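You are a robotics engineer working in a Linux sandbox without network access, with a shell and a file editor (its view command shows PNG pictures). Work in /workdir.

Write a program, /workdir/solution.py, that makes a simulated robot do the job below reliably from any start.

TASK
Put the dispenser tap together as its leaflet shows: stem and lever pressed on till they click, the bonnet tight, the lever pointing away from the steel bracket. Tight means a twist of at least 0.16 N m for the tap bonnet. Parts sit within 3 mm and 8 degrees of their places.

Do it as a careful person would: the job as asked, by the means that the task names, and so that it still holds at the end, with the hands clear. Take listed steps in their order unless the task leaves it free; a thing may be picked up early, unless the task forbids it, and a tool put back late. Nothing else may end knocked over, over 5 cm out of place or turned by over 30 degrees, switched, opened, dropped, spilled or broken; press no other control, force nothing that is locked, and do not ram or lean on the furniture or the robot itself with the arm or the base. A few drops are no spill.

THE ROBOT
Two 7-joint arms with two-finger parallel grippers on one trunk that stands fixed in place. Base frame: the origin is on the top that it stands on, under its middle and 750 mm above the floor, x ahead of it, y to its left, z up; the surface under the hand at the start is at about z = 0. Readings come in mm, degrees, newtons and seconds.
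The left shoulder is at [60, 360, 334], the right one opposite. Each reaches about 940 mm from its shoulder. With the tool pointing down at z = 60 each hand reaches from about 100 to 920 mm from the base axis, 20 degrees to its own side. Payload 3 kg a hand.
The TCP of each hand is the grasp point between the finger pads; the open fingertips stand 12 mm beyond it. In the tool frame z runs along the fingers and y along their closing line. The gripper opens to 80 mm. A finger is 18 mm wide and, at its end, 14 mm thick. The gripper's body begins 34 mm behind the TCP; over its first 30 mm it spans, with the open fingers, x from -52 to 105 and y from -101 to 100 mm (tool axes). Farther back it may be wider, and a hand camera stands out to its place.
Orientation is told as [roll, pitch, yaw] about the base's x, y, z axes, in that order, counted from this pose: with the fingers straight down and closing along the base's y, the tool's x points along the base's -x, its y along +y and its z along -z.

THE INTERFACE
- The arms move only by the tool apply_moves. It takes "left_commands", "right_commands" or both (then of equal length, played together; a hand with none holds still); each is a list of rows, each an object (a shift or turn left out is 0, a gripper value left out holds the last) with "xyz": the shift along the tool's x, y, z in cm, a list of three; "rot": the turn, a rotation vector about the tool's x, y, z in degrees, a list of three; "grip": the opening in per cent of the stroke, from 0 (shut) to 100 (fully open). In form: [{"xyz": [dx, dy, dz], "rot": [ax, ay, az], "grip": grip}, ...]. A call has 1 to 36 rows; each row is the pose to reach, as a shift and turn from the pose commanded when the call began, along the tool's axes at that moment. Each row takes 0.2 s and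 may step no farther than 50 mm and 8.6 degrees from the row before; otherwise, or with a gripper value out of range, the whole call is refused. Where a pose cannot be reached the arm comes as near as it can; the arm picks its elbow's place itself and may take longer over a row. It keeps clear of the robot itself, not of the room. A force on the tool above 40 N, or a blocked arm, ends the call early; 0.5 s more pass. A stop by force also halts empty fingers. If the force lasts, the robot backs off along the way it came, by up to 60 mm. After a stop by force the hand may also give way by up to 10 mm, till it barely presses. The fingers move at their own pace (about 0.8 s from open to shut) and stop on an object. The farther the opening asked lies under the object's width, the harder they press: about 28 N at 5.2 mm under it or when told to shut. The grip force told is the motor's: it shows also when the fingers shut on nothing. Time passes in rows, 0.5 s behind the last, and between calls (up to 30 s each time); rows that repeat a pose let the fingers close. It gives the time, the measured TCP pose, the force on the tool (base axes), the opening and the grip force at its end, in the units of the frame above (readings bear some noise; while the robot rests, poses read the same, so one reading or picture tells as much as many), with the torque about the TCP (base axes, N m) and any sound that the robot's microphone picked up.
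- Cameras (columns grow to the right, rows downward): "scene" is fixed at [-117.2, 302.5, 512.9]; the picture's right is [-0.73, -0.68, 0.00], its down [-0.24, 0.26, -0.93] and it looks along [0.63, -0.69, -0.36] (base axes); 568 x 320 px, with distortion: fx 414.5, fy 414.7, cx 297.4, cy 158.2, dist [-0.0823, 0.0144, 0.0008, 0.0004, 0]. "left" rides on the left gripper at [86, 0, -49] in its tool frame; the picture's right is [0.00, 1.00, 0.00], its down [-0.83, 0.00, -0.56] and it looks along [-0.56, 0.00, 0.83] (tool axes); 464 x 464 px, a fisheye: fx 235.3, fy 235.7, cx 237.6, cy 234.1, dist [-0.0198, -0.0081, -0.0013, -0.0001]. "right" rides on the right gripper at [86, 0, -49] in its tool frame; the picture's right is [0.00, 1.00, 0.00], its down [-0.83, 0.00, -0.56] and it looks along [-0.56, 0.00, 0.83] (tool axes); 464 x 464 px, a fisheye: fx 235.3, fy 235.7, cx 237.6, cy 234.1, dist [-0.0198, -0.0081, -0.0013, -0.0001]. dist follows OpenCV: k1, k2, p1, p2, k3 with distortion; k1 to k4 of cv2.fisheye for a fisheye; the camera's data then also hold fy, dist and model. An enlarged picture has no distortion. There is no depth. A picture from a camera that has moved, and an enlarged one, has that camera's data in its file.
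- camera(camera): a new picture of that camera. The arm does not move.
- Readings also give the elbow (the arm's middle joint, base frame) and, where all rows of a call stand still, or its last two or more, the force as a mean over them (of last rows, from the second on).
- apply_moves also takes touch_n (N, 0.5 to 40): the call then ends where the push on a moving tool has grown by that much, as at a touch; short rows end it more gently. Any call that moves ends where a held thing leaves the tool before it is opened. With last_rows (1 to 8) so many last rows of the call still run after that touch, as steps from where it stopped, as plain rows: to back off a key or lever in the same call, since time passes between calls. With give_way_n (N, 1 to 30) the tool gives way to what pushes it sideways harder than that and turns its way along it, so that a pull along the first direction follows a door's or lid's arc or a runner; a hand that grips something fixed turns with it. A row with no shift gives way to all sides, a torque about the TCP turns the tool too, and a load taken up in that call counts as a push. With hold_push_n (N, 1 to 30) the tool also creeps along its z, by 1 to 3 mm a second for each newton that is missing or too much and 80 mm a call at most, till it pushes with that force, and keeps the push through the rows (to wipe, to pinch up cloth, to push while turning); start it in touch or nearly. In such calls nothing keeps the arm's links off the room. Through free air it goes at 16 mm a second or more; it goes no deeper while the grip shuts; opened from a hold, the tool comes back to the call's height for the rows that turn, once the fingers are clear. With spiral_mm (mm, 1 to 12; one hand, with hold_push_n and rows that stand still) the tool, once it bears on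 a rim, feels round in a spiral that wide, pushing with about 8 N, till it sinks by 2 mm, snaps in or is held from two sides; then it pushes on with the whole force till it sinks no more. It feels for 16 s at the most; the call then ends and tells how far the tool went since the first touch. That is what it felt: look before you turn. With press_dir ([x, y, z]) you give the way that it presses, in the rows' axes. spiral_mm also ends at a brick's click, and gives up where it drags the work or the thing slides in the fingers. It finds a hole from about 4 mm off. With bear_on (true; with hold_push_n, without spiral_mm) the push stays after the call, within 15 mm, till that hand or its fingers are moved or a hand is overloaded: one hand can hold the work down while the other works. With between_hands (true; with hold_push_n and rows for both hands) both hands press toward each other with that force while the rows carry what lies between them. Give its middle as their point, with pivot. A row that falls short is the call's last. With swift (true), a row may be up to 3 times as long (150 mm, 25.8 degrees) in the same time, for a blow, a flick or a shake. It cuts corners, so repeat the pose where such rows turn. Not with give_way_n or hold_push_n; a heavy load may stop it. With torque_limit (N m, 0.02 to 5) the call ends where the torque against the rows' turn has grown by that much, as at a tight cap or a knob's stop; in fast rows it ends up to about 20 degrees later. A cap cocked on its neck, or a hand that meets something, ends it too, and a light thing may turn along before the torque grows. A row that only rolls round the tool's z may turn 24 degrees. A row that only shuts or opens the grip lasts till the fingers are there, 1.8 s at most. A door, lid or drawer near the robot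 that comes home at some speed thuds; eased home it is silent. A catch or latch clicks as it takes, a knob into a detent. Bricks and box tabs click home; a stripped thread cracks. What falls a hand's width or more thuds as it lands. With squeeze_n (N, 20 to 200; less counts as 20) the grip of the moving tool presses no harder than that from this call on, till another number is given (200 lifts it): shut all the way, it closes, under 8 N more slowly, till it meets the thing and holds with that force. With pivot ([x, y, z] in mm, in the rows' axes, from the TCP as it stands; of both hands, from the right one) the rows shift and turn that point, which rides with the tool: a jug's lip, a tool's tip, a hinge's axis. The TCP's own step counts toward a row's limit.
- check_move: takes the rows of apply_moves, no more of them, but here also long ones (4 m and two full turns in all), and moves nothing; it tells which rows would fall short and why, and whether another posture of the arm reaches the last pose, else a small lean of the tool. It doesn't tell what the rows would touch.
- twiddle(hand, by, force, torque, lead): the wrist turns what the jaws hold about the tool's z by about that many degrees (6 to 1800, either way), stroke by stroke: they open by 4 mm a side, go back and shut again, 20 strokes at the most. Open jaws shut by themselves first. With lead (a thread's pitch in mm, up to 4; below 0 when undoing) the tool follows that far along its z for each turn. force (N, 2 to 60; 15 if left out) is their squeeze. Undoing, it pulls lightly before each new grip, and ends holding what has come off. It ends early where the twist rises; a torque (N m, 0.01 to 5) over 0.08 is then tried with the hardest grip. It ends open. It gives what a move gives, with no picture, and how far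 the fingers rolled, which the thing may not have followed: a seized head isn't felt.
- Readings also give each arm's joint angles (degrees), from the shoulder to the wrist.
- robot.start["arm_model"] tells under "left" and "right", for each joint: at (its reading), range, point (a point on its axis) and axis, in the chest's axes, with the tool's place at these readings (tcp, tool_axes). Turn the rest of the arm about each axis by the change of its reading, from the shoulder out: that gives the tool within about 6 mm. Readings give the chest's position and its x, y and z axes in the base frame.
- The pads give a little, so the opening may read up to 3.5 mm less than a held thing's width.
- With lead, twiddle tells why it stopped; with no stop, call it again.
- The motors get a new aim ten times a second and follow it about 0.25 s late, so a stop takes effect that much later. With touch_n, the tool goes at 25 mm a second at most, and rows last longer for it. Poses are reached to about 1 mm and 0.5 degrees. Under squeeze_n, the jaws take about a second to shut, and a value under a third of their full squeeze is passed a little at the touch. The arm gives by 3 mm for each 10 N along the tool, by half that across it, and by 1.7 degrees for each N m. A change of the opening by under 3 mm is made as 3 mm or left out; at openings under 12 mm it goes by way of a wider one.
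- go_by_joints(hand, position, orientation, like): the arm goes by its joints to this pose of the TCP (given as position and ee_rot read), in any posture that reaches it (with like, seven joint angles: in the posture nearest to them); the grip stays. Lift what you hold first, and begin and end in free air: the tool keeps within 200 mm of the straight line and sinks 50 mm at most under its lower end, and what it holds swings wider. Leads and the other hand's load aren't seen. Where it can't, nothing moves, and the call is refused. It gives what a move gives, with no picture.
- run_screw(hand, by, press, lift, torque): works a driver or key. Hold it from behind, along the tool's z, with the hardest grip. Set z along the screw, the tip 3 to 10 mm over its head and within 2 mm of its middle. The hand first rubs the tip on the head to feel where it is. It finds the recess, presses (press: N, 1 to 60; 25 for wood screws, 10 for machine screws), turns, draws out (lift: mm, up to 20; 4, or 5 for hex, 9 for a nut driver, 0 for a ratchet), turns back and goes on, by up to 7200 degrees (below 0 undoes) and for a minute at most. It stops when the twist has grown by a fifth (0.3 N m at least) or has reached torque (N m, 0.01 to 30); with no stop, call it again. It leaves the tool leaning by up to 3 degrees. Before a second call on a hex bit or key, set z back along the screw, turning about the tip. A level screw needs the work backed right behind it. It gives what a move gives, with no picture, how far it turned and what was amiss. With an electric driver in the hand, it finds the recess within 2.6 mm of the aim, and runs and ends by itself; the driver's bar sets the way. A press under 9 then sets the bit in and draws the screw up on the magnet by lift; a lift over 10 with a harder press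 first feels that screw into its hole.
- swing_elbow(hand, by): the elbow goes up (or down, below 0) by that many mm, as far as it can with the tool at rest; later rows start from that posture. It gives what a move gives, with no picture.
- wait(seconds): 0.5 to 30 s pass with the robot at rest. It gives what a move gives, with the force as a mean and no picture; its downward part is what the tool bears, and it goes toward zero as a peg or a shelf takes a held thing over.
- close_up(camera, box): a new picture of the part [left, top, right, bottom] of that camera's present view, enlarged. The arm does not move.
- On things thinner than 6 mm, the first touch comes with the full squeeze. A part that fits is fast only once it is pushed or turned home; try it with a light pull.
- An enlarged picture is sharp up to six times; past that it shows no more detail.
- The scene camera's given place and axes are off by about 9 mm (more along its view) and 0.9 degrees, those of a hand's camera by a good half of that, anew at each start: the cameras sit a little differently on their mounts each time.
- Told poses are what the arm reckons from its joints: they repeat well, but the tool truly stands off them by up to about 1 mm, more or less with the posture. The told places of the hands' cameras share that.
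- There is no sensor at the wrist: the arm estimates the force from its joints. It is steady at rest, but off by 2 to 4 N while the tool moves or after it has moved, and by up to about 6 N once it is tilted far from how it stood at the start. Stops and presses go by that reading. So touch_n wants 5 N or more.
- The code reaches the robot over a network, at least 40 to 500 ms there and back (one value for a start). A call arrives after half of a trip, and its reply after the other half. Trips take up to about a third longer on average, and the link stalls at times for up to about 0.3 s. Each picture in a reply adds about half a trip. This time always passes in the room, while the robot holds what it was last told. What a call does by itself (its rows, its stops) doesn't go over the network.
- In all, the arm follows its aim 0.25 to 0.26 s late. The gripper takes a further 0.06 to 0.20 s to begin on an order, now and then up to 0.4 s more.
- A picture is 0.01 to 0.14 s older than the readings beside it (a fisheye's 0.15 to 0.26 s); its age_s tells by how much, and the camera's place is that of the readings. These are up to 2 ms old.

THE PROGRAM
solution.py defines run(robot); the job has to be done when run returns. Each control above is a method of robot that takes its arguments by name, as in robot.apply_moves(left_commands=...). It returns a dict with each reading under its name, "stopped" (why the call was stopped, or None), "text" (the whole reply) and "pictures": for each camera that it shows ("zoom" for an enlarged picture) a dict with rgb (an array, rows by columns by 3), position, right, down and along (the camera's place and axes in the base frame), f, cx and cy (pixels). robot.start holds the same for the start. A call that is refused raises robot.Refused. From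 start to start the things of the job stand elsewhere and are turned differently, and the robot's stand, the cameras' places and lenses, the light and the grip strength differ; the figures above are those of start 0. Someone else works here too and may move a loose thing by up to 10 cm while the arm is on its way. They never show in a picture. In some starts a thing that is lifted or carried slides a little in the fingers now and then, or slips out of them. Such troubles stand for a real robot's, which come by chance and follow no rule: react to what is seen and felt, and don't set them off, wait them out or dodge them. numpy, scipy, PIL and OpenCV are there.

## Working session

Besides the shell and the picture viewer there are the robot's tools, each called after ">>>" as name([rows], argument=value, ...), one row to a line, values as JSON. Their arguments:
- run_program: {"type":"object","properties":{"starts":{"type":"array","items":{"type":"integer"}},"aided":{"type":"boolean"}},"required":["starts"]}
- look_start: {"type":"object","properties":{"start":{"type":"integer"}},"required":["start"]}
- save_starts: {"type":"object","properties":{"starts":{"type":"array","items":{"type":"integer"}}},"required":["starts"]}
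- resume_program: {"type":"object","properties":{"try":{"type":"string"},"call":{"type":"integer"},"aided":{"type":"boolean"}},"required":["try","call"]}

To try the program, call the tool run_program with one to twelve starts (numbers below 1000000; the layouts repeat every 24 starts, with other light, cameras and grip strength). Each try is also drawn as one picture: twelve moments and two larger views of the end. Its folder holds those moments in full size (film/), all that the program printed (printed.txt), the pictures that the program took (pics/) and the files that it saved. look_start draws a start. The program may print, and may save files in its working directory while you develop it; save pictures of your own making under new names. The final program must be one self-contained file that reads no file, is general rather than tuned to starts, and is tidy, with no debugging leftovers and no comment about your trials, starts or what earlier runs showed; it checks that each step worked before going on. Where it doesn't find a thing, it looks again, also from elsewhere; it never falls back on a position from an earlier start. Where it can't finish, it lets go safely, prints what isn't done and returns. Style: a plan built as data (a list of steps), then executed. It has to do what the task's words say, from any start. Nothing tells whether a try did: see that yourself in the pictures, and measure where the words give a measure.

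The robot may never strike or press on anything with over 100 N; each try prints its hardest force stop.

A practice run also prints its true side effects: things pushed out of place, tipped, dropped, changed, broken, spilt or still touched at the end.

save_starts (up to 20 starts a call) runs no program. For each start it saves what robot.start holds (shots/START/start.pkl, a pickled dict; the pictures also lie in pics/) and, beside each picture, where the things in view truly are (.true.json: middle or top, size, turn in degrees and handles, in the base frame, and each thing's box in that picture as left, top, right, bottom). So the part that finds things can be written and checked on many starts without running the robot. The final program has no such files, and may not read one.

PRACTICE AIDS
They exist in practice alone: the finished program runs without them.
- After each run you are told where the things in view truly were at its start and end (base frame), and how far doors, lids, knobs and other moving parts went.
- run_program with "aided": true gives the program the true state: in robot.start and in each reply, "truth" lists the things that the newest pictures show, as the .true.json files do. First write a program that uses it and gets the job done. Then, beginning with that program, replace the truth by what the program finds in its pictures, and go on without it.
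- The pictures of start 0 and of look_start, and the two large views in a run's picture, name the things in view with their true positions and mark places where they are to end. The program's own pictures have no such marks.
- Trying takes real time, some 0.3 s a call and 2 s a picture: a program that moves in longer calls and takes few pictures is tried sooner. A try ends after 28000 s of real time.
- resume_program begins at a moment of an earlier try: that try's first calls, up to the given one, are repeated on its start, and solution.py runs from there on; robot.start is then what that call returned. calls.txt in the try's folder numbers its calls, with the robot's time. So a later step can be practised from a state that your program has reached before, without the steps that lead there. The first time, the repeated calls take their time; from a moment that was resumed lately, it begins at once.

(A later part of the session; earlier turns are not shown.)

View /workdir/runs/054_start190/film.png

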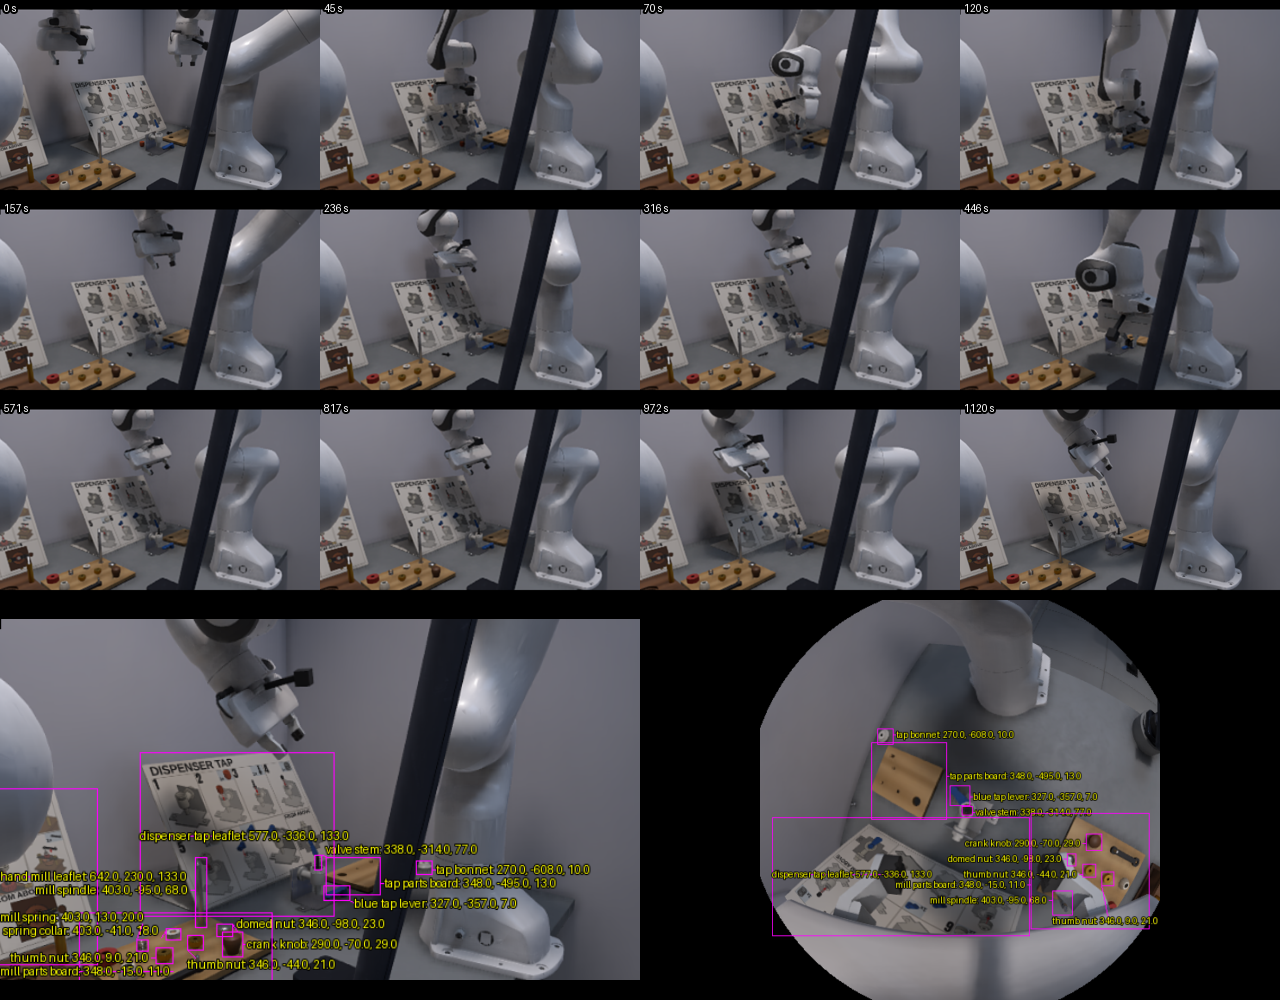

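View /workdir/v/m1.png

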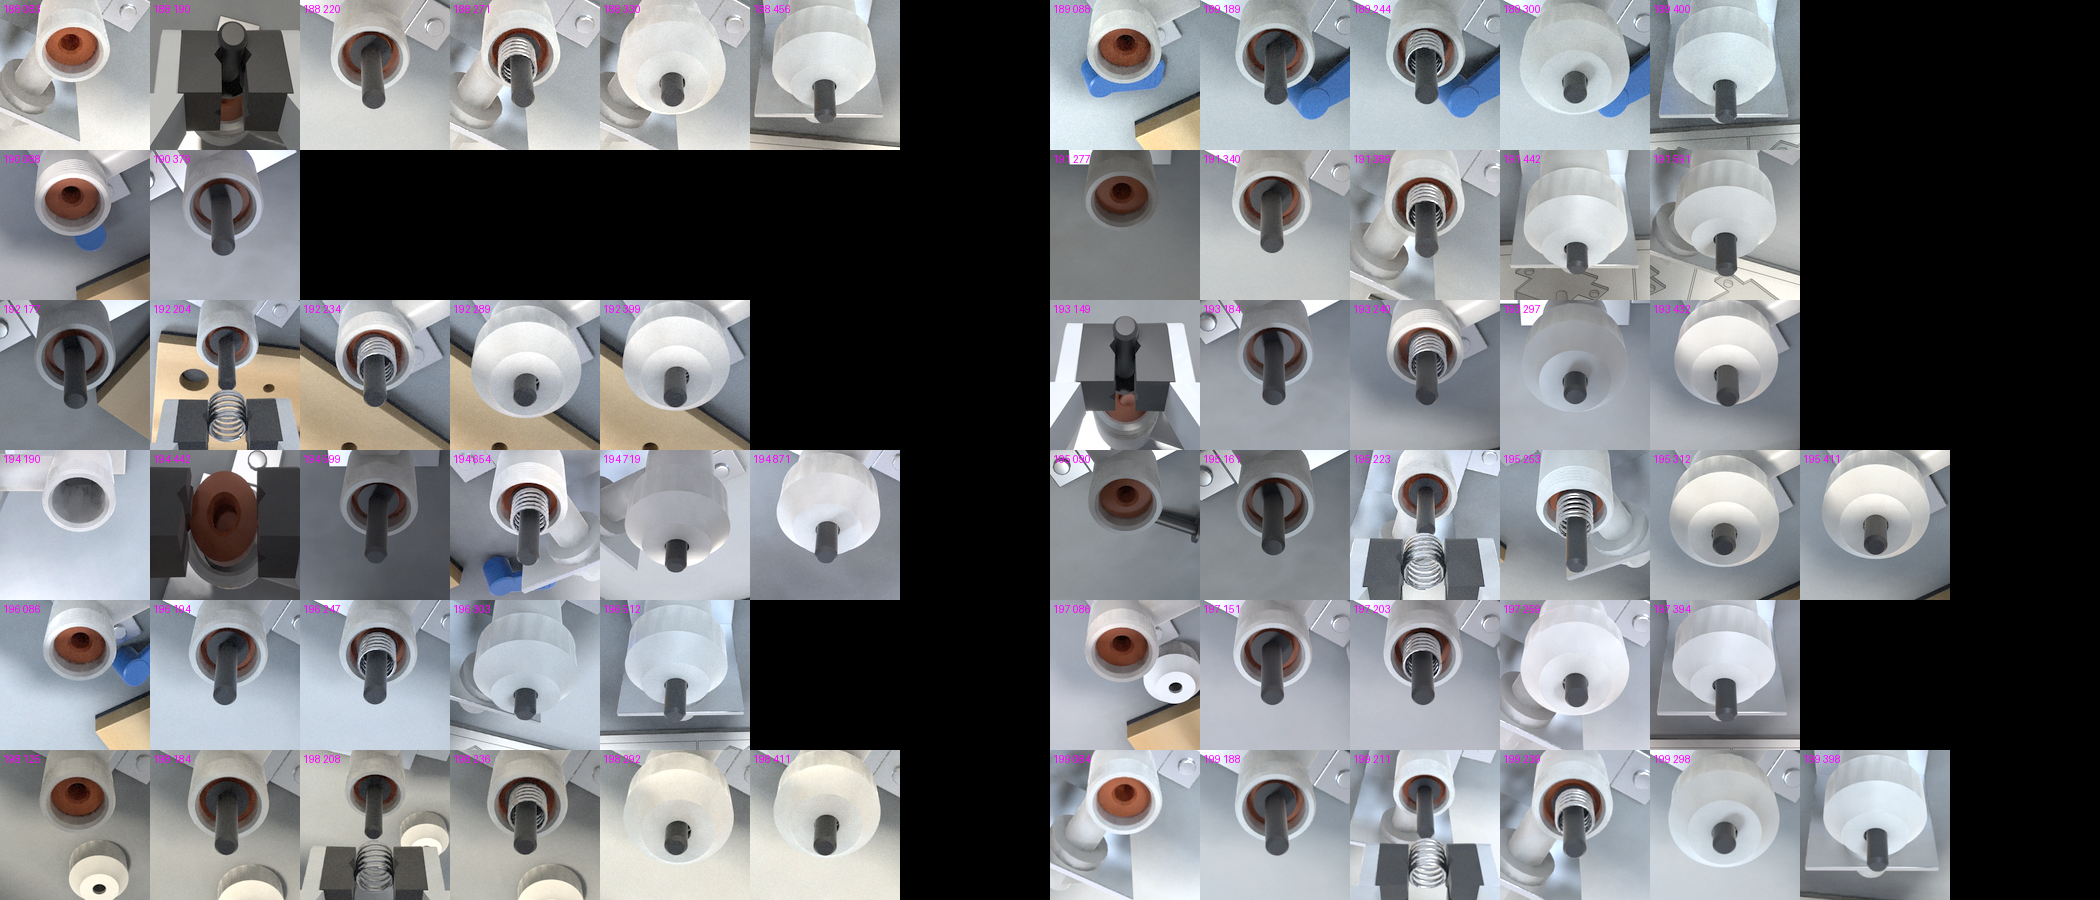

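```bash
cd /workdir && cat src/j_plan.py src/e_collision.py
```

```text
# ---------------------------------------------------------------- planning grips and ways

HOVER, TRAVEL_GAP, TAP_LEVEL, UPRIGHT = 45.0, 18.0, 45.0, 4.0
# Costs: of laying a part down for a new grip, of a plan good enough to look no further, of a rough grip and of a roll.
REGRIP, FAIR, ROUGH, ROLL = 8.0, 14.0, 34.0, 40.0
# How far the hand pitches, either way, to roll a part over as it lays it down.
ROLLING_PITCHES = (-32, 45)
NOTHING = (np.inf, None)


def dearer(plan, by):
    return plan[0] + by, plan[1]


def cheapest(options, price, slack=0.0):
    """The best, give or take the slack, of rising (least cost, option) pairs; price gives further cost and outcome."""
    best = NOTHING
    for least, option in options:
        if least + slack >= best[0]:
            break
        further, result = price(option)
        if least + further < best[0]:
            best = (least + further, result)
    return best


def joint_cost(path, near=None):
    """For each posture, a cost for being near a joint's limit, and far from the other posture."""
    ease = np.minimum(np.minimum(joint_room(path), 171 - path[:, 3]), 20)
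    change = 0 if near is None else np.maximum(abs(path - near).max(1) - 60, 0) / 60
    return np.where(ease > 3.5, 25 / np.maximum(ease, 1) - 1.25, np.inf) + change


def room_cost(solids, path):
    room = np.minimum(links_gaps(solids, path).min(0), 25)
    return np.where(room > 0, 30 / (np.maximum(room, 0) + 5) - 1, np.inf)


def posture_for(solids, tools, near):
    """The cost of the handiest posture from which the arm can follow the tool poses, and that posture."""
    found = postures(tools[-1], 5)
    found = found[joint_cost(found) < np.inf]
    if not len(found):
        return NOTHING
    costs = joint_cost(found, near) + room_cost(solids, found)

    def price(index):
        path = np.vstack([found[index], *follow(found[index], tools[-2::-1])])
        strain = joint_cost(path) + room_cost(solids, path)
        return strain.max() - strain[0] + max(abs(np.diff(path, axis=0)).max(initial=0) - 8, 0), path[-1]

    return cheapest([(costs[i], i) for i in np.argsort(costs)[:18:3]], price, 0.7)


class Reach:
    """A way for the hand to come down to a pose: against which direction, from which height and posture, how far open.

    lean is a turn that the hand starts with and gives up as it comes down.
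    """

    def __init__(self, goal, up, hover, joints, opening, lean=np.zeros(3)):
        self.goal, self.up, self.hover, self.joints, self.opening = goal, up, hover, joints, opening
        self.way = np.r_[up, lean / hover]

    def above(self, height):
        return nudged(self.goal, self.way * height)

    def height_of(self, tool):
        return (tool - self.goal)[:3, 3] @ self.up


def descent(tool, up, heights):
    return [shifted(tool, up * height) for height in heights]


def way_in(solids, tool, ups, hover, width, passing, give):
    """The cost, goal, direction and opening for bringing the hand to the pose, short by up to give where it must be.

    width is the opening on the part, passing the least that gets past it.
    """
    for play in (10, 5):
        opening = min(passing + play, 80)
        closing = np.linspace(width, opening, int((opening - width) / 24) + 2)
        lifts = np.linspace(0, give, 13)
        lifts = lifts[HAND_CORNERS.gaps(solids, descent(tool, ups[0], lifts), opening, 1) >= SLIT]
        goals = (shifted(tool, ups[0] * lift) for lift in lifts)
        goal = next((g for g in goals if FINE_HAND.gaps(solids, [g], closing, 1).min() >= SLIT), None)
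        if goal is None or opening < passing + 4:
            continue
        heights = hover * np.array([0.1, 0.22, 0.4, 0.65, 1])
        rooms = [(FINE_HAND.gaps(solids, descent(goal, up, heights), opening, 4), up) for up in ups]
        rooms = [(gaps.min() + gaps[-1] / 4 - 1, up) for gaps, up in rooms if gaps.min() >= SLIT]
        room, up = max(rooms, key=first, default=(-9, None))
        if room > (2 if play > 5 else -9):
            return (10 - play) / 3 + 1.5 * (4 - room) + 2 * (goal - tool)[2, 3] / give, (goal, up, opening)
    return NOTHING


def spins(part, frame):
    """The poses that are the same to a part."""
    if not part.round:
        return frame[None]
    sides = [frame, frame @ pose(Z * 12, DOWN)] if part is SPRING else [frame]
    upright = abs(frame[2, 2]) > 0.995
    return np.array([spun(side, yaw_of(side[0 if upright else 2, :3]) + by)
                     for side in sides for by in np.arange(0, 360, 7.5 if upright else 15)])


def nearest_rest(part, frame):
    """The rank of the rest that is nearest to a part's pose, and the turn into it."""
    ups = [(rank, same[:3, :3] @ up) for rank, up in enumerate(part.rests) for same in spins(part, frame)]
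    rank, up = max(ups, key=lambda pair: pair[1][2])
    return rank, swing(up, Z)


def settled(part, frame):
    """The pose into which a part drops when it is let go just over the table."""
    return part.lying(nearest_rest(part, frame)[1] @ frame[:3, :3], carry(frame, part.middle) * (1, 1, 0))


def rolls_needed(part, rank):
    """How often a part at that rest has to be rolled over before a grip on it can put it in."""
    upright = part.rests[rank][2]
    return int(upright < -0.5) + int(upright < 0.5 and not part.round)


@functools.cache
def rolled_rank(part, grip):
    """The rank of the handiest rest into which that grip can surely roll the part."""
    falls = [nearest_rest(part, pose(axes=swing(grip.tool[:3, :3] @ -leaning(pitch), Z))) for pitch in ROLLING_PITCHES]
    return min((rank for rank, fall in falls if np.linalg.norm(turn_of(fall)) < 35), default=len(part.rests))


def holds(frames, grip):
    """Those of a lying part's poses in which the grip comes from above, and a cost for the hand's slant in each."""
    rises = np.clip(frames[:, 2, :3] @ grip.tool[:3, :3], -1, 1)
    lean, skew = np.degrees(np.arccos(-rises[:, 2])), np.degrees(np.arcsin(abs(rises[:, 1])))
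    fit_ = (lean < 62) & (skew < 42)
    return frames[fit_], (lean / 20 + skew / 8)[fit_]


def free_places(solids, tap, near):
    """A few places on the bare table with room round them for the fingers and the hand, each with a cost."""
    places = box(np.arange(220, 521, 15), tap[1, 3] + np.arange(-270, 166, 15), [0])
    low, high = (gap(solids, places[:, None] + height * Z, enough=room) for height, room in ((10, 70), (55, 125)))
    costs = (-low / 8 - high / 10 + np.maximum(340 - np.linalg.norm((places - SHOULDER)[:, :2], axis=1), 0) / 20
             + np.linalg.norm(places - near, axis=1) / 200)
    found = []
    for index in np.argsort(costs):
        if low[index] > 36 and len(found) < 6 and all(np.linalg.norm(places[index] - p) > 55 for _, p in found):
            found.append((costs[index], places[index]))
    return [(cost - found[0][0], place) for cost, place in found]


def roomy(solids, options):
    """Of (cost, tool pose, opening, option) rows, the costs and options that leave the hand room, cheapest first."""
    options = sorted(options, key=first)
    for start in range(0, len(options), 200):
        some = options[start:start + 200]
        for hand in (HAND_CORNERS, COARSE_HAND):
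            if some:
                _, tools, openings, _ = zip(*some)
                some = list(itertools.compress(some, hand.gaps(solids, tools, openings, 1) >= SLIT))
        yield from ((cost, option) for cost, _, _, option in some)


def pinched(local, more=0.0, deeper=0.0):
    """For rows of points in the tool's frame, how far either way those reach that lie between pads so much larger."""
    x, y, z = np.moveaxis(local, -1, 0)
    between_pads = np.maximum(np.maximum(abs(x) - 8.7, z - deeper - 11.8), (abs(x) + z - deeper - 18.2) * 0.7) < more
    return np.array([np.where(between_pads, side * y, -40).max(1) for side in (-1, 1)])


def rough_grips(solids, part, frame):
    """Ways to take a cramped part anyhow, found by drawing hand poses ever closer round the best so far.

    A draw is the hand's yaw, skew and pitch and the place of its pads; one finger may sweep the part along.
    The part must not grow wider toward the pads' edges, or it would squirt out.
    """
    points, middle = carry(frame, part.skin), carry(frame, part.middle)
    sweep_cost = 0.8 if points[:, 2].min() > 1.5 or middle[2] > 13 else 0.15 if part.round else 0.4

    def rate(draws):
        yaws = about(2, np.radians(draws[:, 0]))
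        tools = np.tile(np.eye(4), (len(draws), 1, 1))
        tools[:, :3, :3] = yaws @ about(0, np.radians(draws[:, 1])) @ about(1, np.radians(draws[:, 2])) @ DOWN
        tools[:, :3, 3] = middle + (yaws @ draws[:, 3:, None])[..., 0] - 7 * tools[:, :3, 2]
        local = (points - tools[:, None, :3, 3]) @ tools[:, :3, :3]
        inner, sides, outer = (pinched(local, more) for more in (-2.5, 0, 2))
        width, sweep = sides.sum(0), (sides[1] - sides[0]) / 2
        opening = 2 * pinched(local, 3, 30).max(0) + 5.5
        room = np.minimum(COARSE_HAND.gaps(solids, tools, np.minimum(opening, 80), 3),
                          COARSE_HAND.gaps(solids, tools, np.maximum(width, 0), 3))
        jam = gap(solids, points[::4] + 2 * Z - (sweep[:, None] * tools[:, :3, 1] * (1, 1, 0))[:, None], enough=0)
        taper = (np.minimum(outer - inner, 6) + (outer - inner) / 10).sum(0)
        cost = (5 * taper + np.maximum(5 - width, 0) + abs(sweep) * sweep_cost - jam
                + abs(draws[:, 1:4]) @ (0.3, 0.05, 0.2)
                + (3 - room) + 8 * np.maximum(SLIT + 0.7 - room, 0) + 15 * np.maximum(opening - 81, 0))
        return cost, tools, width, sweep

    chance, found = np.random.default_rng(0), []
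    for yaw, pitch in itertools.product(range(0, 360, 30), (-30, 30)):
        best = np.array([yaw, 0, pitch, 0, 0, 0]) + chance.normal(size=(80, 6)) * (12, 4, 16, 5, 10, 3)
        for _ in range(16):
            spread = 2 * np.cov(best.T) + 0.05 * np.eye(6)
            draws = np.vstack([best[:10], chance.multivariate_normal(best.mean(0), spread, 70)])
            cost, tools, widths, sweeps = rate(draws)
            best, index = draws[np.argsort(cost)[:14]], cost.argmin()
        own = inverse(frame) @ tools[index]
        grip = Grip(carry(own, (0, sweeps[index], 7)), own, max(widths[index], 5), give=1.5, rough=True)
        found.append((cost[index], (grip, tools[index])))
    return sorted((option for option in found if option[0] < 60), key=first)


class Planner:
    """Plans how to get one part into the tap. Each plan is a cost and an outcome; spoilt tool poses cost more."""

    def __init__(self, world, part, near, spoilt):
        self.world, self.part, self.near, self.spoilt = world, part, near, spoilt
        self.solids, self.outlooks = world.solids(but=part), {}
        self.fitting, self.setting_down = map(functools.cache, (self.fitting, self.setting_down))
        self.places = free_places(self.solids[1:], world.tap, tool_at(near)[:3, 3])
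        self.rests = [self.going_on(cost + 3 * rank, frame, frame, rank) for cost, place in self.places
                      for rank, up in enumerate(part.rests) for frame in part.resting(up, range(0, 360, 30), place)]

    def reach(self, tool, ups, hover, width, passing, give):
        cost, way = way_in(self.solids, tool, ups, hover, width, passing, give)
        if way is None:
            return NOTHING
        goal, up, opening = way
        hover = max(hover - (goal - tool)[2, 3], 20)
        strain, joints = posture_for(self.solids, descent(goal, up, np.linspace(hover, 0, 4)), self.near)
        alike = [np.linalg.norm(difference(goal, other) / (12, 12, 12, 25, 25, 25)) < 1 for other in self.spoilt]
        return cost + strain + 8 * sum(alike), Reach(goal, up, hover, joints, opening)

    def on_table(self, frame, grip, tool, give):
        """The reach for a lying part: from straight above or along the fingers, if possible with the part in sight."""
        ups = [unit(Z - tool[:3, 1] * tool[2, 1]), -tool[:3, 2]]
        ups = [Z] if frame[2, 3] > TAP_LEVEL else ups if angle(*ups) > 8 else ups[:1]
        tools = [t for up in ups for t in descent(tool, up, range(0, 25, 4))]
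        local = carry_each(np.array([inverse(t) @ frame for t in tools]), self.part.skin)
        passing = 2 * abs(local[(abs(local[..., 0]) < 11) & (local[..., 2] < 13.5), 1]).max(initial=0)
        eye, points = carry(shifted(tool, 30 * ups[0]), MOUNT[:3, 3]), carry(frame, self.part.skin[::8])
        hidden = np.any([solid.shape.hides(eye, points) for solid in self.solids[1:]], axis=0).mean()
        plan = self.reach(tool, ups, HOVER, grip.width, max(passing, grip.width), give)
        return dearer(plan, 8 * hidden * (frame[2, 3] < TAP_LEVEL))

    def at_tap(self, tools, hover, width, give):
        """The reach for the handiest of some tool poses over the tap."""
        costs = [joint_cost(postures(tool, 8), self.near).min(initial=np.inf) for tool in tools]
        return cheapest([(costs[i], i) for i in np.argsort(costs)],
                        lambda i: dearer(self.reach(tools[i], [Z], hover, width, width, give), -costs[i]), 3)

    def fitting(self, grip):
        """The reach that puts the part, held in that grip, into the tap."""
        part = self.part
        tools = [tool for tool in spins(part, self.world.in_tap(part.landing))[::2] @ grip.tool
                 if angle(tool[:3, 2], -Z) < 100 and abs(tool[2, 1]) < 0.7]
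        if not grip.firm or not tools:
            return NOTHING
        low_camera = max(45 - carry(tools[0], MOUNT[:3, 3])[2] + tools[0][2, 3], 0) / 10
        return dearer(self.at_tap(tools, part.brink + 20 - part.landing, grip.width, max(part.fall, 0.1)), low_camera)

    def from_above(self, height, width, aside=0):
        """The reach that has the lowest edge of the fingertips at that height, aside of the tap's axis."""
        down = pose(self.world.in_tap(height)[:3, 3], DOWN)
        tools = [spun(down, yaw) @ pose(axes=turn(pitch * Y)) @ pose((6.5 * np.sign(pitch), aside, -12))
                 for yaw in range(0, 360, 30) for pitch in (0, -14, 14)]
        return self.at_tap(tools, 20, width, 0.1)

    def turning(self, height, width, stroke):
        """The reach that has the fingers round the tap's axis, the wrist wound back to roll by the stroke."""
        def leaned(joints, yaw):
            reach = Reach(tool_at(joints), Z, HOVER, None, width, 10 * heading(yaw))
            path = follow(joints, [reach.above(height) for height in np.linspace(0, HOVER, 4)[1:]])
            reach.joints = path[-1]
            return (joint_cost(path) + room_cost(self.solids, path)).max(), reach

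        def price(joints):
            tools = [spun(tool_at(joints), by) for by in np.linspace(0, stroke, 11)]
            if FINE_HAND.gaps(self.solids, tools, width, 1).min() < SLIT:
                return NOTHING
            return min((leaned(joints, yaw) for yaw in range(0, 360, 60)), key=first)

        starts = postures(pose(self.world.in_tap(height + 12)[:3, 3], DOWN), 3)
        starts[:, 6] = JOINT_RANGE[6].mean() - stroke / 3
        costs = joint_cost(starts, self.near) + room_cost(self.solids, starts)
        return cheapest([(costs[i], starts[i]) for i in np.argsort(costs)[:30:2]], price)

    def going_on(self, cost, frame, rest, rank):
        """For laying the part down in a pose from which it comes to a rest: the least cost, that pose and the outlook.

        The outlook is a function that gives the further cost. If the part cannot go straight in from that rest,
        the rest should be unlike those that it has been taken from.
        """
        rolls, key = rolls_needed(self.part, rank), tuple((rest[:3] / (0.1, 0.1, 0.1, 10)).round().flat)
        stale = sum(4 * (1 + rest[:3, 2] @ other[:3, 2]) ** 2 * np.exp(-np.linalg.norm((rest - other)[:3, 3]) / 250)
                    for other in self.world.taken_from[self.part] if abs(rest[2, 2] - other[2, 2]) < 0.5)

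        def outlook():
            if not rolls:
                return min(self.direct_pick(rest, FAIR)[0], 30 + 10 * rank + stale)
            grips = [grip for grip in self.part.grips if rolled_rank(self.part, grip) < rank]
            return min(self.pick(rest, grips, lambda grip: (0, None), FAIR)[0], 60) - FAIR

        least = cost + (ROLL * rolls + FAIR + stale if rolls else 0)
        return least, frame, self.outlooks.setdefault(key, functools.cache(outlook))

    def laying(self, grip, rests, give):
        """The reach for the best of some (least cost, pose, outlook) in which to lay the part down."""
        def price(option):
            frame, outlook = option
            cost, reach = self.on_table(frame, grip, frame @ grip.tool, give)
            return NOTHING if cost == np.inf else (cost + outlook(), reach)

        options = [(REGRIP + cost, shifted(frame @ grip.tool, give * Z), grip.width + 5, (frame, outlook))
                   for cost, frame, outlook in rests]
        return cheapest(itertools.islice(roomy(self.solids, options), 80), price, FAIR)

    def setting_down(self, grip):
        """Lays the part down for a new grip: in a pose of rest or, to roll it over, with the hand pitched far."""
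        if grip.rough:
            return NOTHING
        rests = [(cost + slant, same, outlook) for cost, frame, outlook in self.rests if grip.firm
                 for same, slant in zip(*holds(spins(self.part, frame)[::2], grip))]
        best = self.laying(grip, rests, 3)
        from_below = grip.tool[2, 2] > 0.5
        pitches = (*ROLLING_PITCHES, 0) if not grip.firm or from_below and best[0] > ROUGH + 10 else ()
        return min([best] + [self.putting_back(grip, -leaning(pitch)) for pitch in pitches], key=first)

    def putting_back(self, grip, up):
        """Lays the part down with that direction of the tool upward, however it then topples."""
        axes = swing(grip.tool[:3, :3] @ up, Z)
        rank, fall = nearest_rest(self.part, pose(axes=axes))
        frames = [(cost + np.linalg.norm(turn_of(fall)) / 2, self.part.lying(turn(yaw * Z) @ axes, place))
                  for cost, place in self.places for yaw in range(0, 360, 20)]
        rests = [self.going_on(cost, frame, settled(self.part, frame), rank) for cost, frame in frames]
        return self.laying(grip, rests, 10)

    def pick(self, frame, grips, onward, slack, limit=np.inf):
        """The part's pose, one of the grips and the reach for picking it up; onward plans the grip's use."""
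        frames, options, known = spins(self.part, frame), [], {}
        for grip in grips:
            for (same, slant), twist in itertools.product(zip(*holds(frames, grip)), grip.twists):
                cost = grip.cost + slant + abs(twist) / 6
                if cost < limit:
                    tool = pivoted(same @ grip.tool, carry(same, grip.point), about(2, np.radians(twist)))
                    options.append((cost, shifted(tool, grip.give * Z), grip.width + 5, (same, grip, tool)))

        def price(option):
            same, grip, tool = option
            enough = grip not in known and sum(ROUGH < cost < np.inf for cost in known.values()) >= 30
            cost, reach = NOTHING if enough or known.get(grip) == np.inf else self.on_table(same, grip, tool, grip.give)
            if cost < np.inf:
                known[grip] = onward(grip)[0]
            return cost + known.get(grip, 0), (same, grip, reach)

        return cheapest(roomy(self.solids, options), price, slack)

    def direct_pick(self, frame, limit=np.inf):
        """The same for a grip that puts the part straight in."""
        return self.pick(frame, [grip for grip in self.part.grips if grip.firm], self.fitting, 4, limit)

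    def grab(self, frame):
        """The same for a rough grip."""
        def price(option):
            grip, tool = option
            cost, reach = self.on_table(frame, grip, tool, grip.give)
            return ROUGH + cost, (frame, grip, reach)

        return cheapest(rough_grips(self.solids, self.part, frame), price, ROUGH + 4)

    def best_pick(self, frame):
        part = self.part
        best, ahead = self.direct_pick(frame), 1.6 * ROLL * rolls_needed(part, nearest_rest(part, frame)[0])
        if best[0] > FAIR + REGRIP:
            best = min(best, self.pick(frame, part.grips, self.setting_down, FAIR + REGRIP + ahead / 3), key=first)
        cramped = all(np.linalg.norm((carry(frame, part.middle) - place)[:2]) > 40 for _, place in self.places)
        if best[0] < (ROUGH + 4 + ahead if cramped else np.inf):
            return best
        return min(best, dearer(self.grab(frame), ahead), key=first)


def route(solids, start, goal, opening, load, chance):
    """Postures that lead from one to the other while the arm, and the points of its load, keep clear.

    Toward an end that is close to a solid, less room is asked from that solid. No stop on the way has the upper arm
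    upright, as the robot then shares the turn between its first and third joint in its own way.
    """
    def gaps(path):
        tools, least = tool_at(path), links_gaps(solids, path) + 10
        points = np.concatenate([COARSE_HAND.at(tools, opening), carry_each(tools, load)], axis=1)
        room = np.r_[COARSE_HAND.room, np.zeros(len(load))]
        least[:-1] = np.minimum(least[:-1], gap_to_each(solids, points, room, TRAVEL_GAP))
        return least

    def farthest(a, b):
        """The last posture on the way from a to b up to which all is clear."""
        path = np.linspace(a, b, int(abs(b - a).max() / 2) + 2)
        apart = np.linalg.norm(tool_at(path)[:, None, :3, 3] - tool_at(ends)[:, :3, 3], axis=2)
        grown = np.maximum(abs(path[:, None] - ends).max(2) / 4, apart / 10)
        needed = np.minimum((slack[:, None] + grown).min(2), TRAVEL_GAP)
        for k in range(1, len(path), 8):
            blocked = np.flatnonzero((gaps(path[k:k + 8]) < needed[:, k:k + 8]).any(0))
            if len(blocked):
                return path[k + blocked[0] - 1]
        return b

    def grow(tree, target):
        way = min(tree, key=lambda way: np.linalg.norm((way[-1] - target) * (1, 1, 1, 1, 0.6, 0.6, 0.4)))
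        reached = farthest(way[-1], target)
        if reached is not target:
            reached = way[-1] + 0.8 * (reached - way[-1])
        if abs(reached[1]) < UPRIGHT and reached is not start and reached is not goal:
            return way
        tree.append(way + [reached])
        return tree[-1]

    ends = np.array([start, goal])
    slack = np.minimum(gaps(ends) - 1.5, 8)
    trees = [[start]], [[goal]]
    ways = [start], grow(trees[1], start)
    for count in range(1500):
        if ways[0][-1] is ways[1][-1]:
            way, steps = ways[0] + ways[1][-2::-1], [start]
            while steps[-1] is not goal:
                after = next(i for i, posture in enumerate(way) if posture is steps[-1]) + 1
                steps.append(next((p for p in way[:after:-1] if farthest(steps[-1], p) is p), way[after]))
            stops = [p for a, b in zip(steps, steps[1:]) for p in np.linspace(a, b, int(abs(b - a).max() / 45) + 2)[1:]]
            return [posture for posture in stops[:-1] if abs(posture[1]) >= UPRIGHT] + [goal]
        side = count % 2
        via = ends[side] + chance.uniform() ** 2 * (ends[1 - side] - ends[side])
        via += chance.normal(0, min(10 + count / 6, 60), 7)
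        if count % 4 < 2:
            via = trees[side][chance.integers(len(trees[side]))][-1]
            via, = follow(via, [shifted(tool_at(via), chance.normal((-25, 25, 50), 45))])
        way = grow(trees[side], np.clip(via, JOINT_RANGE[:, 0] + 6, JOINT_RANGE[:, 1] - 6))
        ways = (way, grow(trees[1 - side], way[-1]))[::1 - 2 * side]
    raise Failed("there is no clear way for the arm")


# ---------------------------------------------------------------- keeping clear

def prism(outline, ys):
    """A solid from an outline in x and z, drawn out along y."""
    return np.array([(x, y, z) for x, z in outline for y in ys], float)


FINGER = (prism([(s * x, z) for s in (-1, 1) for x, z in ((8.8, -6), (8.8, 9.5), (6.5, 12))], (0, 15)),
          np.vstack([box((-9, 9), (8, 15), [4]), box((-10.5, 10.5), (12, 27), (-24, -34))]))
PALM = (np.vstack([box((-x, x), (-y, y), zs) for x, y, zs in ((10, 92, [-34]), (18, 83, [-34]), (12, 102, (-45, -100)),
                                                              (20, 92, (-45, -100)))]),
        box((-31, 31), (-50, 50), (-75, -113)), box((-52, -20), (-15, 15), (-46, -84)),
        prism([(70, -50), (90, -46), (107, -64), (108, -76), (100, -90), (70, -80)], (-18, 18)),
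        prism([(20, -85), (30, -105), (100, -90), (70, -65)], (-10, 10)),
        lathe((46, -110), (46, -165), sides=12), box((-30, 30), (-92, 80), (-113, -160)))
WRIST = lathe((48, -200), (48, -240), (48, -280), sides=12)
TRUNK = box((-250, 70), (-35, 35), (0, 1200))
# Where the left hand waits, and the room that its arm then takes.
LEFT_PARKING = (500, 250, 400)
LEFT_ARM = box((-100, 680), (110, 900), (330, 1200))
# The arm's foot, with the room that the robot keeps from it.
FOOT = lathe((103, 0), (103, 170), (60, 260), sides=24) + SHOULDER * (1, 1, 0)
PALM_MARGIN, LINK_MARGIN, SLIT = 3, 15, 0.4

# Balls that cover the arm's links: link, centre in the link's frame, radius.
BALLS = np.array([(2, 0, 0, -170, 62), (2, 0, 0, -90, 62), (3, 0, -52, 0, 62), (3, 0, 52, 0, 62),
                  (4, 0, 0, -320, 62), (4, 0, 0, -245, 60), (4, 0, 55, -180, 45), (4, 0, 80, -120, 38),
                  (4, 0, 85, -60, 40), (4, 0, 78, 0, 54), (5, 0, 0, 0, 56), (5, -44, 0, 0, 54),
                  (5, -88, 0, -55, 36), (5, -88, 0, 0, 36), (5, -88, 0, 45, 36)], float)
# Rods that the hand and wrist must miss: link, two ends in the link's frame, radius, balls they may touch.
RODS = [(0, (0, 0, -334), (0, 0, -60), 86, 5), (1, (0, -70, 0), (0, 70, 0), 75, 6), (1, (0, 0, 0), (0, 0, 250), 62, 7),
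        (4, (0, 0, -330), (0, 0, -230), 58, len(BALLS)), (4, (0, 50, -200), (0, 88, -40), 32, len(BALLS))]


class Solid:
    """An obstacle, to be missed by the margin."""

    def __init__(self, clouds, frame=np.eye(4), margin=0.0):
        self.shape, self.margin = Shape(*[carry(frame, c) for c in clouds]), margin
        self.low, self.high = self.shape.points.min(0), self.shape.points.max(0)


class Hand:
    """Points on the hand in the tool's frame, as close together as asked, and the room that each needs."""

    def __init__(self, finger_spacing, palm_spacing):
        finger, palm = skin(finger_spacing, *FINGER), np.vstack([skin(palm_spacing, *PALM), WRIST])
        self.shut = np.vstack([finger, finger * (1, -1, 1), palm])
        self.spread = np.outer(np.repeat([0.5, -0.5, 0], [len(finger), len(finger), len(palm)]), Y)
        self.room = np.repeat([0.0, PALM_MARGIN], [2 * len(finger), len(palm)])

    def at(self, tools, openings):
        return carry_each(np.array(tools), self.shut + np.reshape(openings, (-1, 1, 1)) * self.spread)

    def gaps(self, solids, tools, openings, enough):
        """For each tool pose, the room that the hand keeps from the solids at that opening."""
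        return gap(solids, self.at(tools, openings), self.room, enough)


HAND_CORNERS, COARSE_HAND, FINE_HAND = Hand(500, 500), Hand(8, 20), Hand(3.5, 10)


def hand_shape(opening):
    """What of the hand can come between its camera and a thing."""
    fingers = [(cloud + Y * opening / 2) * (1, side, 1) for cloud in FINGER for side in (1, -1)]
    return Shape(box((-20, 20), (-103, 103), (-34, -100)), *fingers)


def gap_to_each(solids, points, room=0.0, enough=40.0):
    """For each solid and each row of points, how much more than their room they keep from it, up to enough."""
    room = np.broadcast_to(room, points.shape[:-1])
    least = np.full((len(solids), len(points)), float(enough))
    low, high = points - room[..., None], points + room[..., None]
    lowest, highest = low.min((0, 1)), high.max((0, 1))
    for solid, rows in zip(solids, least):
        under, over = solid.low - enough - solid.margin, solid.high + enough + solid.margin
        if (highest > under).all() and (lowest < over).all():
            near = np.nonzero(((high > under) & (low < over)).all(2))
            np.minimum.at(rows, near[0], solid.shape.distance(points[near]) - room[near] - solid.margin)
    return least


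def gap(solids, points, room=0.0, enough=40.0):
    return gap_to_each(solids, points, room, enough).min(0, initial=enough)


def links_gaps(solids, path):
    """For each solid, and last for the arm itself, the room that the links keep from it in each posture."""
    frames = link_frames(path)
    holders = frames[:, BALLS[:, 0].astype(int)]
    balls = (holders[..., :3, :3] @ BALLS[:, 1:4, None])[..., 0] + holders[..., :3, 3]
    points = np.concatenate([balls, carry_each(frames[:, 6], np.vstack(PALM))], axis=1)
    radii = np.r_[BALLS[:, 4], np.zeros(points.shape[1] - len(BALLS))] + LINK_MARGIN
    least = np.full(len(path), 40.0)
    for link, start, end, radius, skip in RODS:
        a, b = carry_each(frames[:, link], np.array([start, end], float)).transpose(1, 0, 2)[:, :, None]
        t = np.clip(((points[:, skip:] - a) * (b - a)).sum(-1) / ((b - a) ** 2).sum(-1), 0, 1)
        apart = np.linalg.norm(points[:, skip:] - a - t[..., None] * (b - a), axis=-1)
        least = np.minimum(least, (apart - radii[skip:]).min(1) - radius)
    return np.vstack([gap_to_each(solids, balls, BALLS[:, 4] + LINK_MARGIN), least])
```

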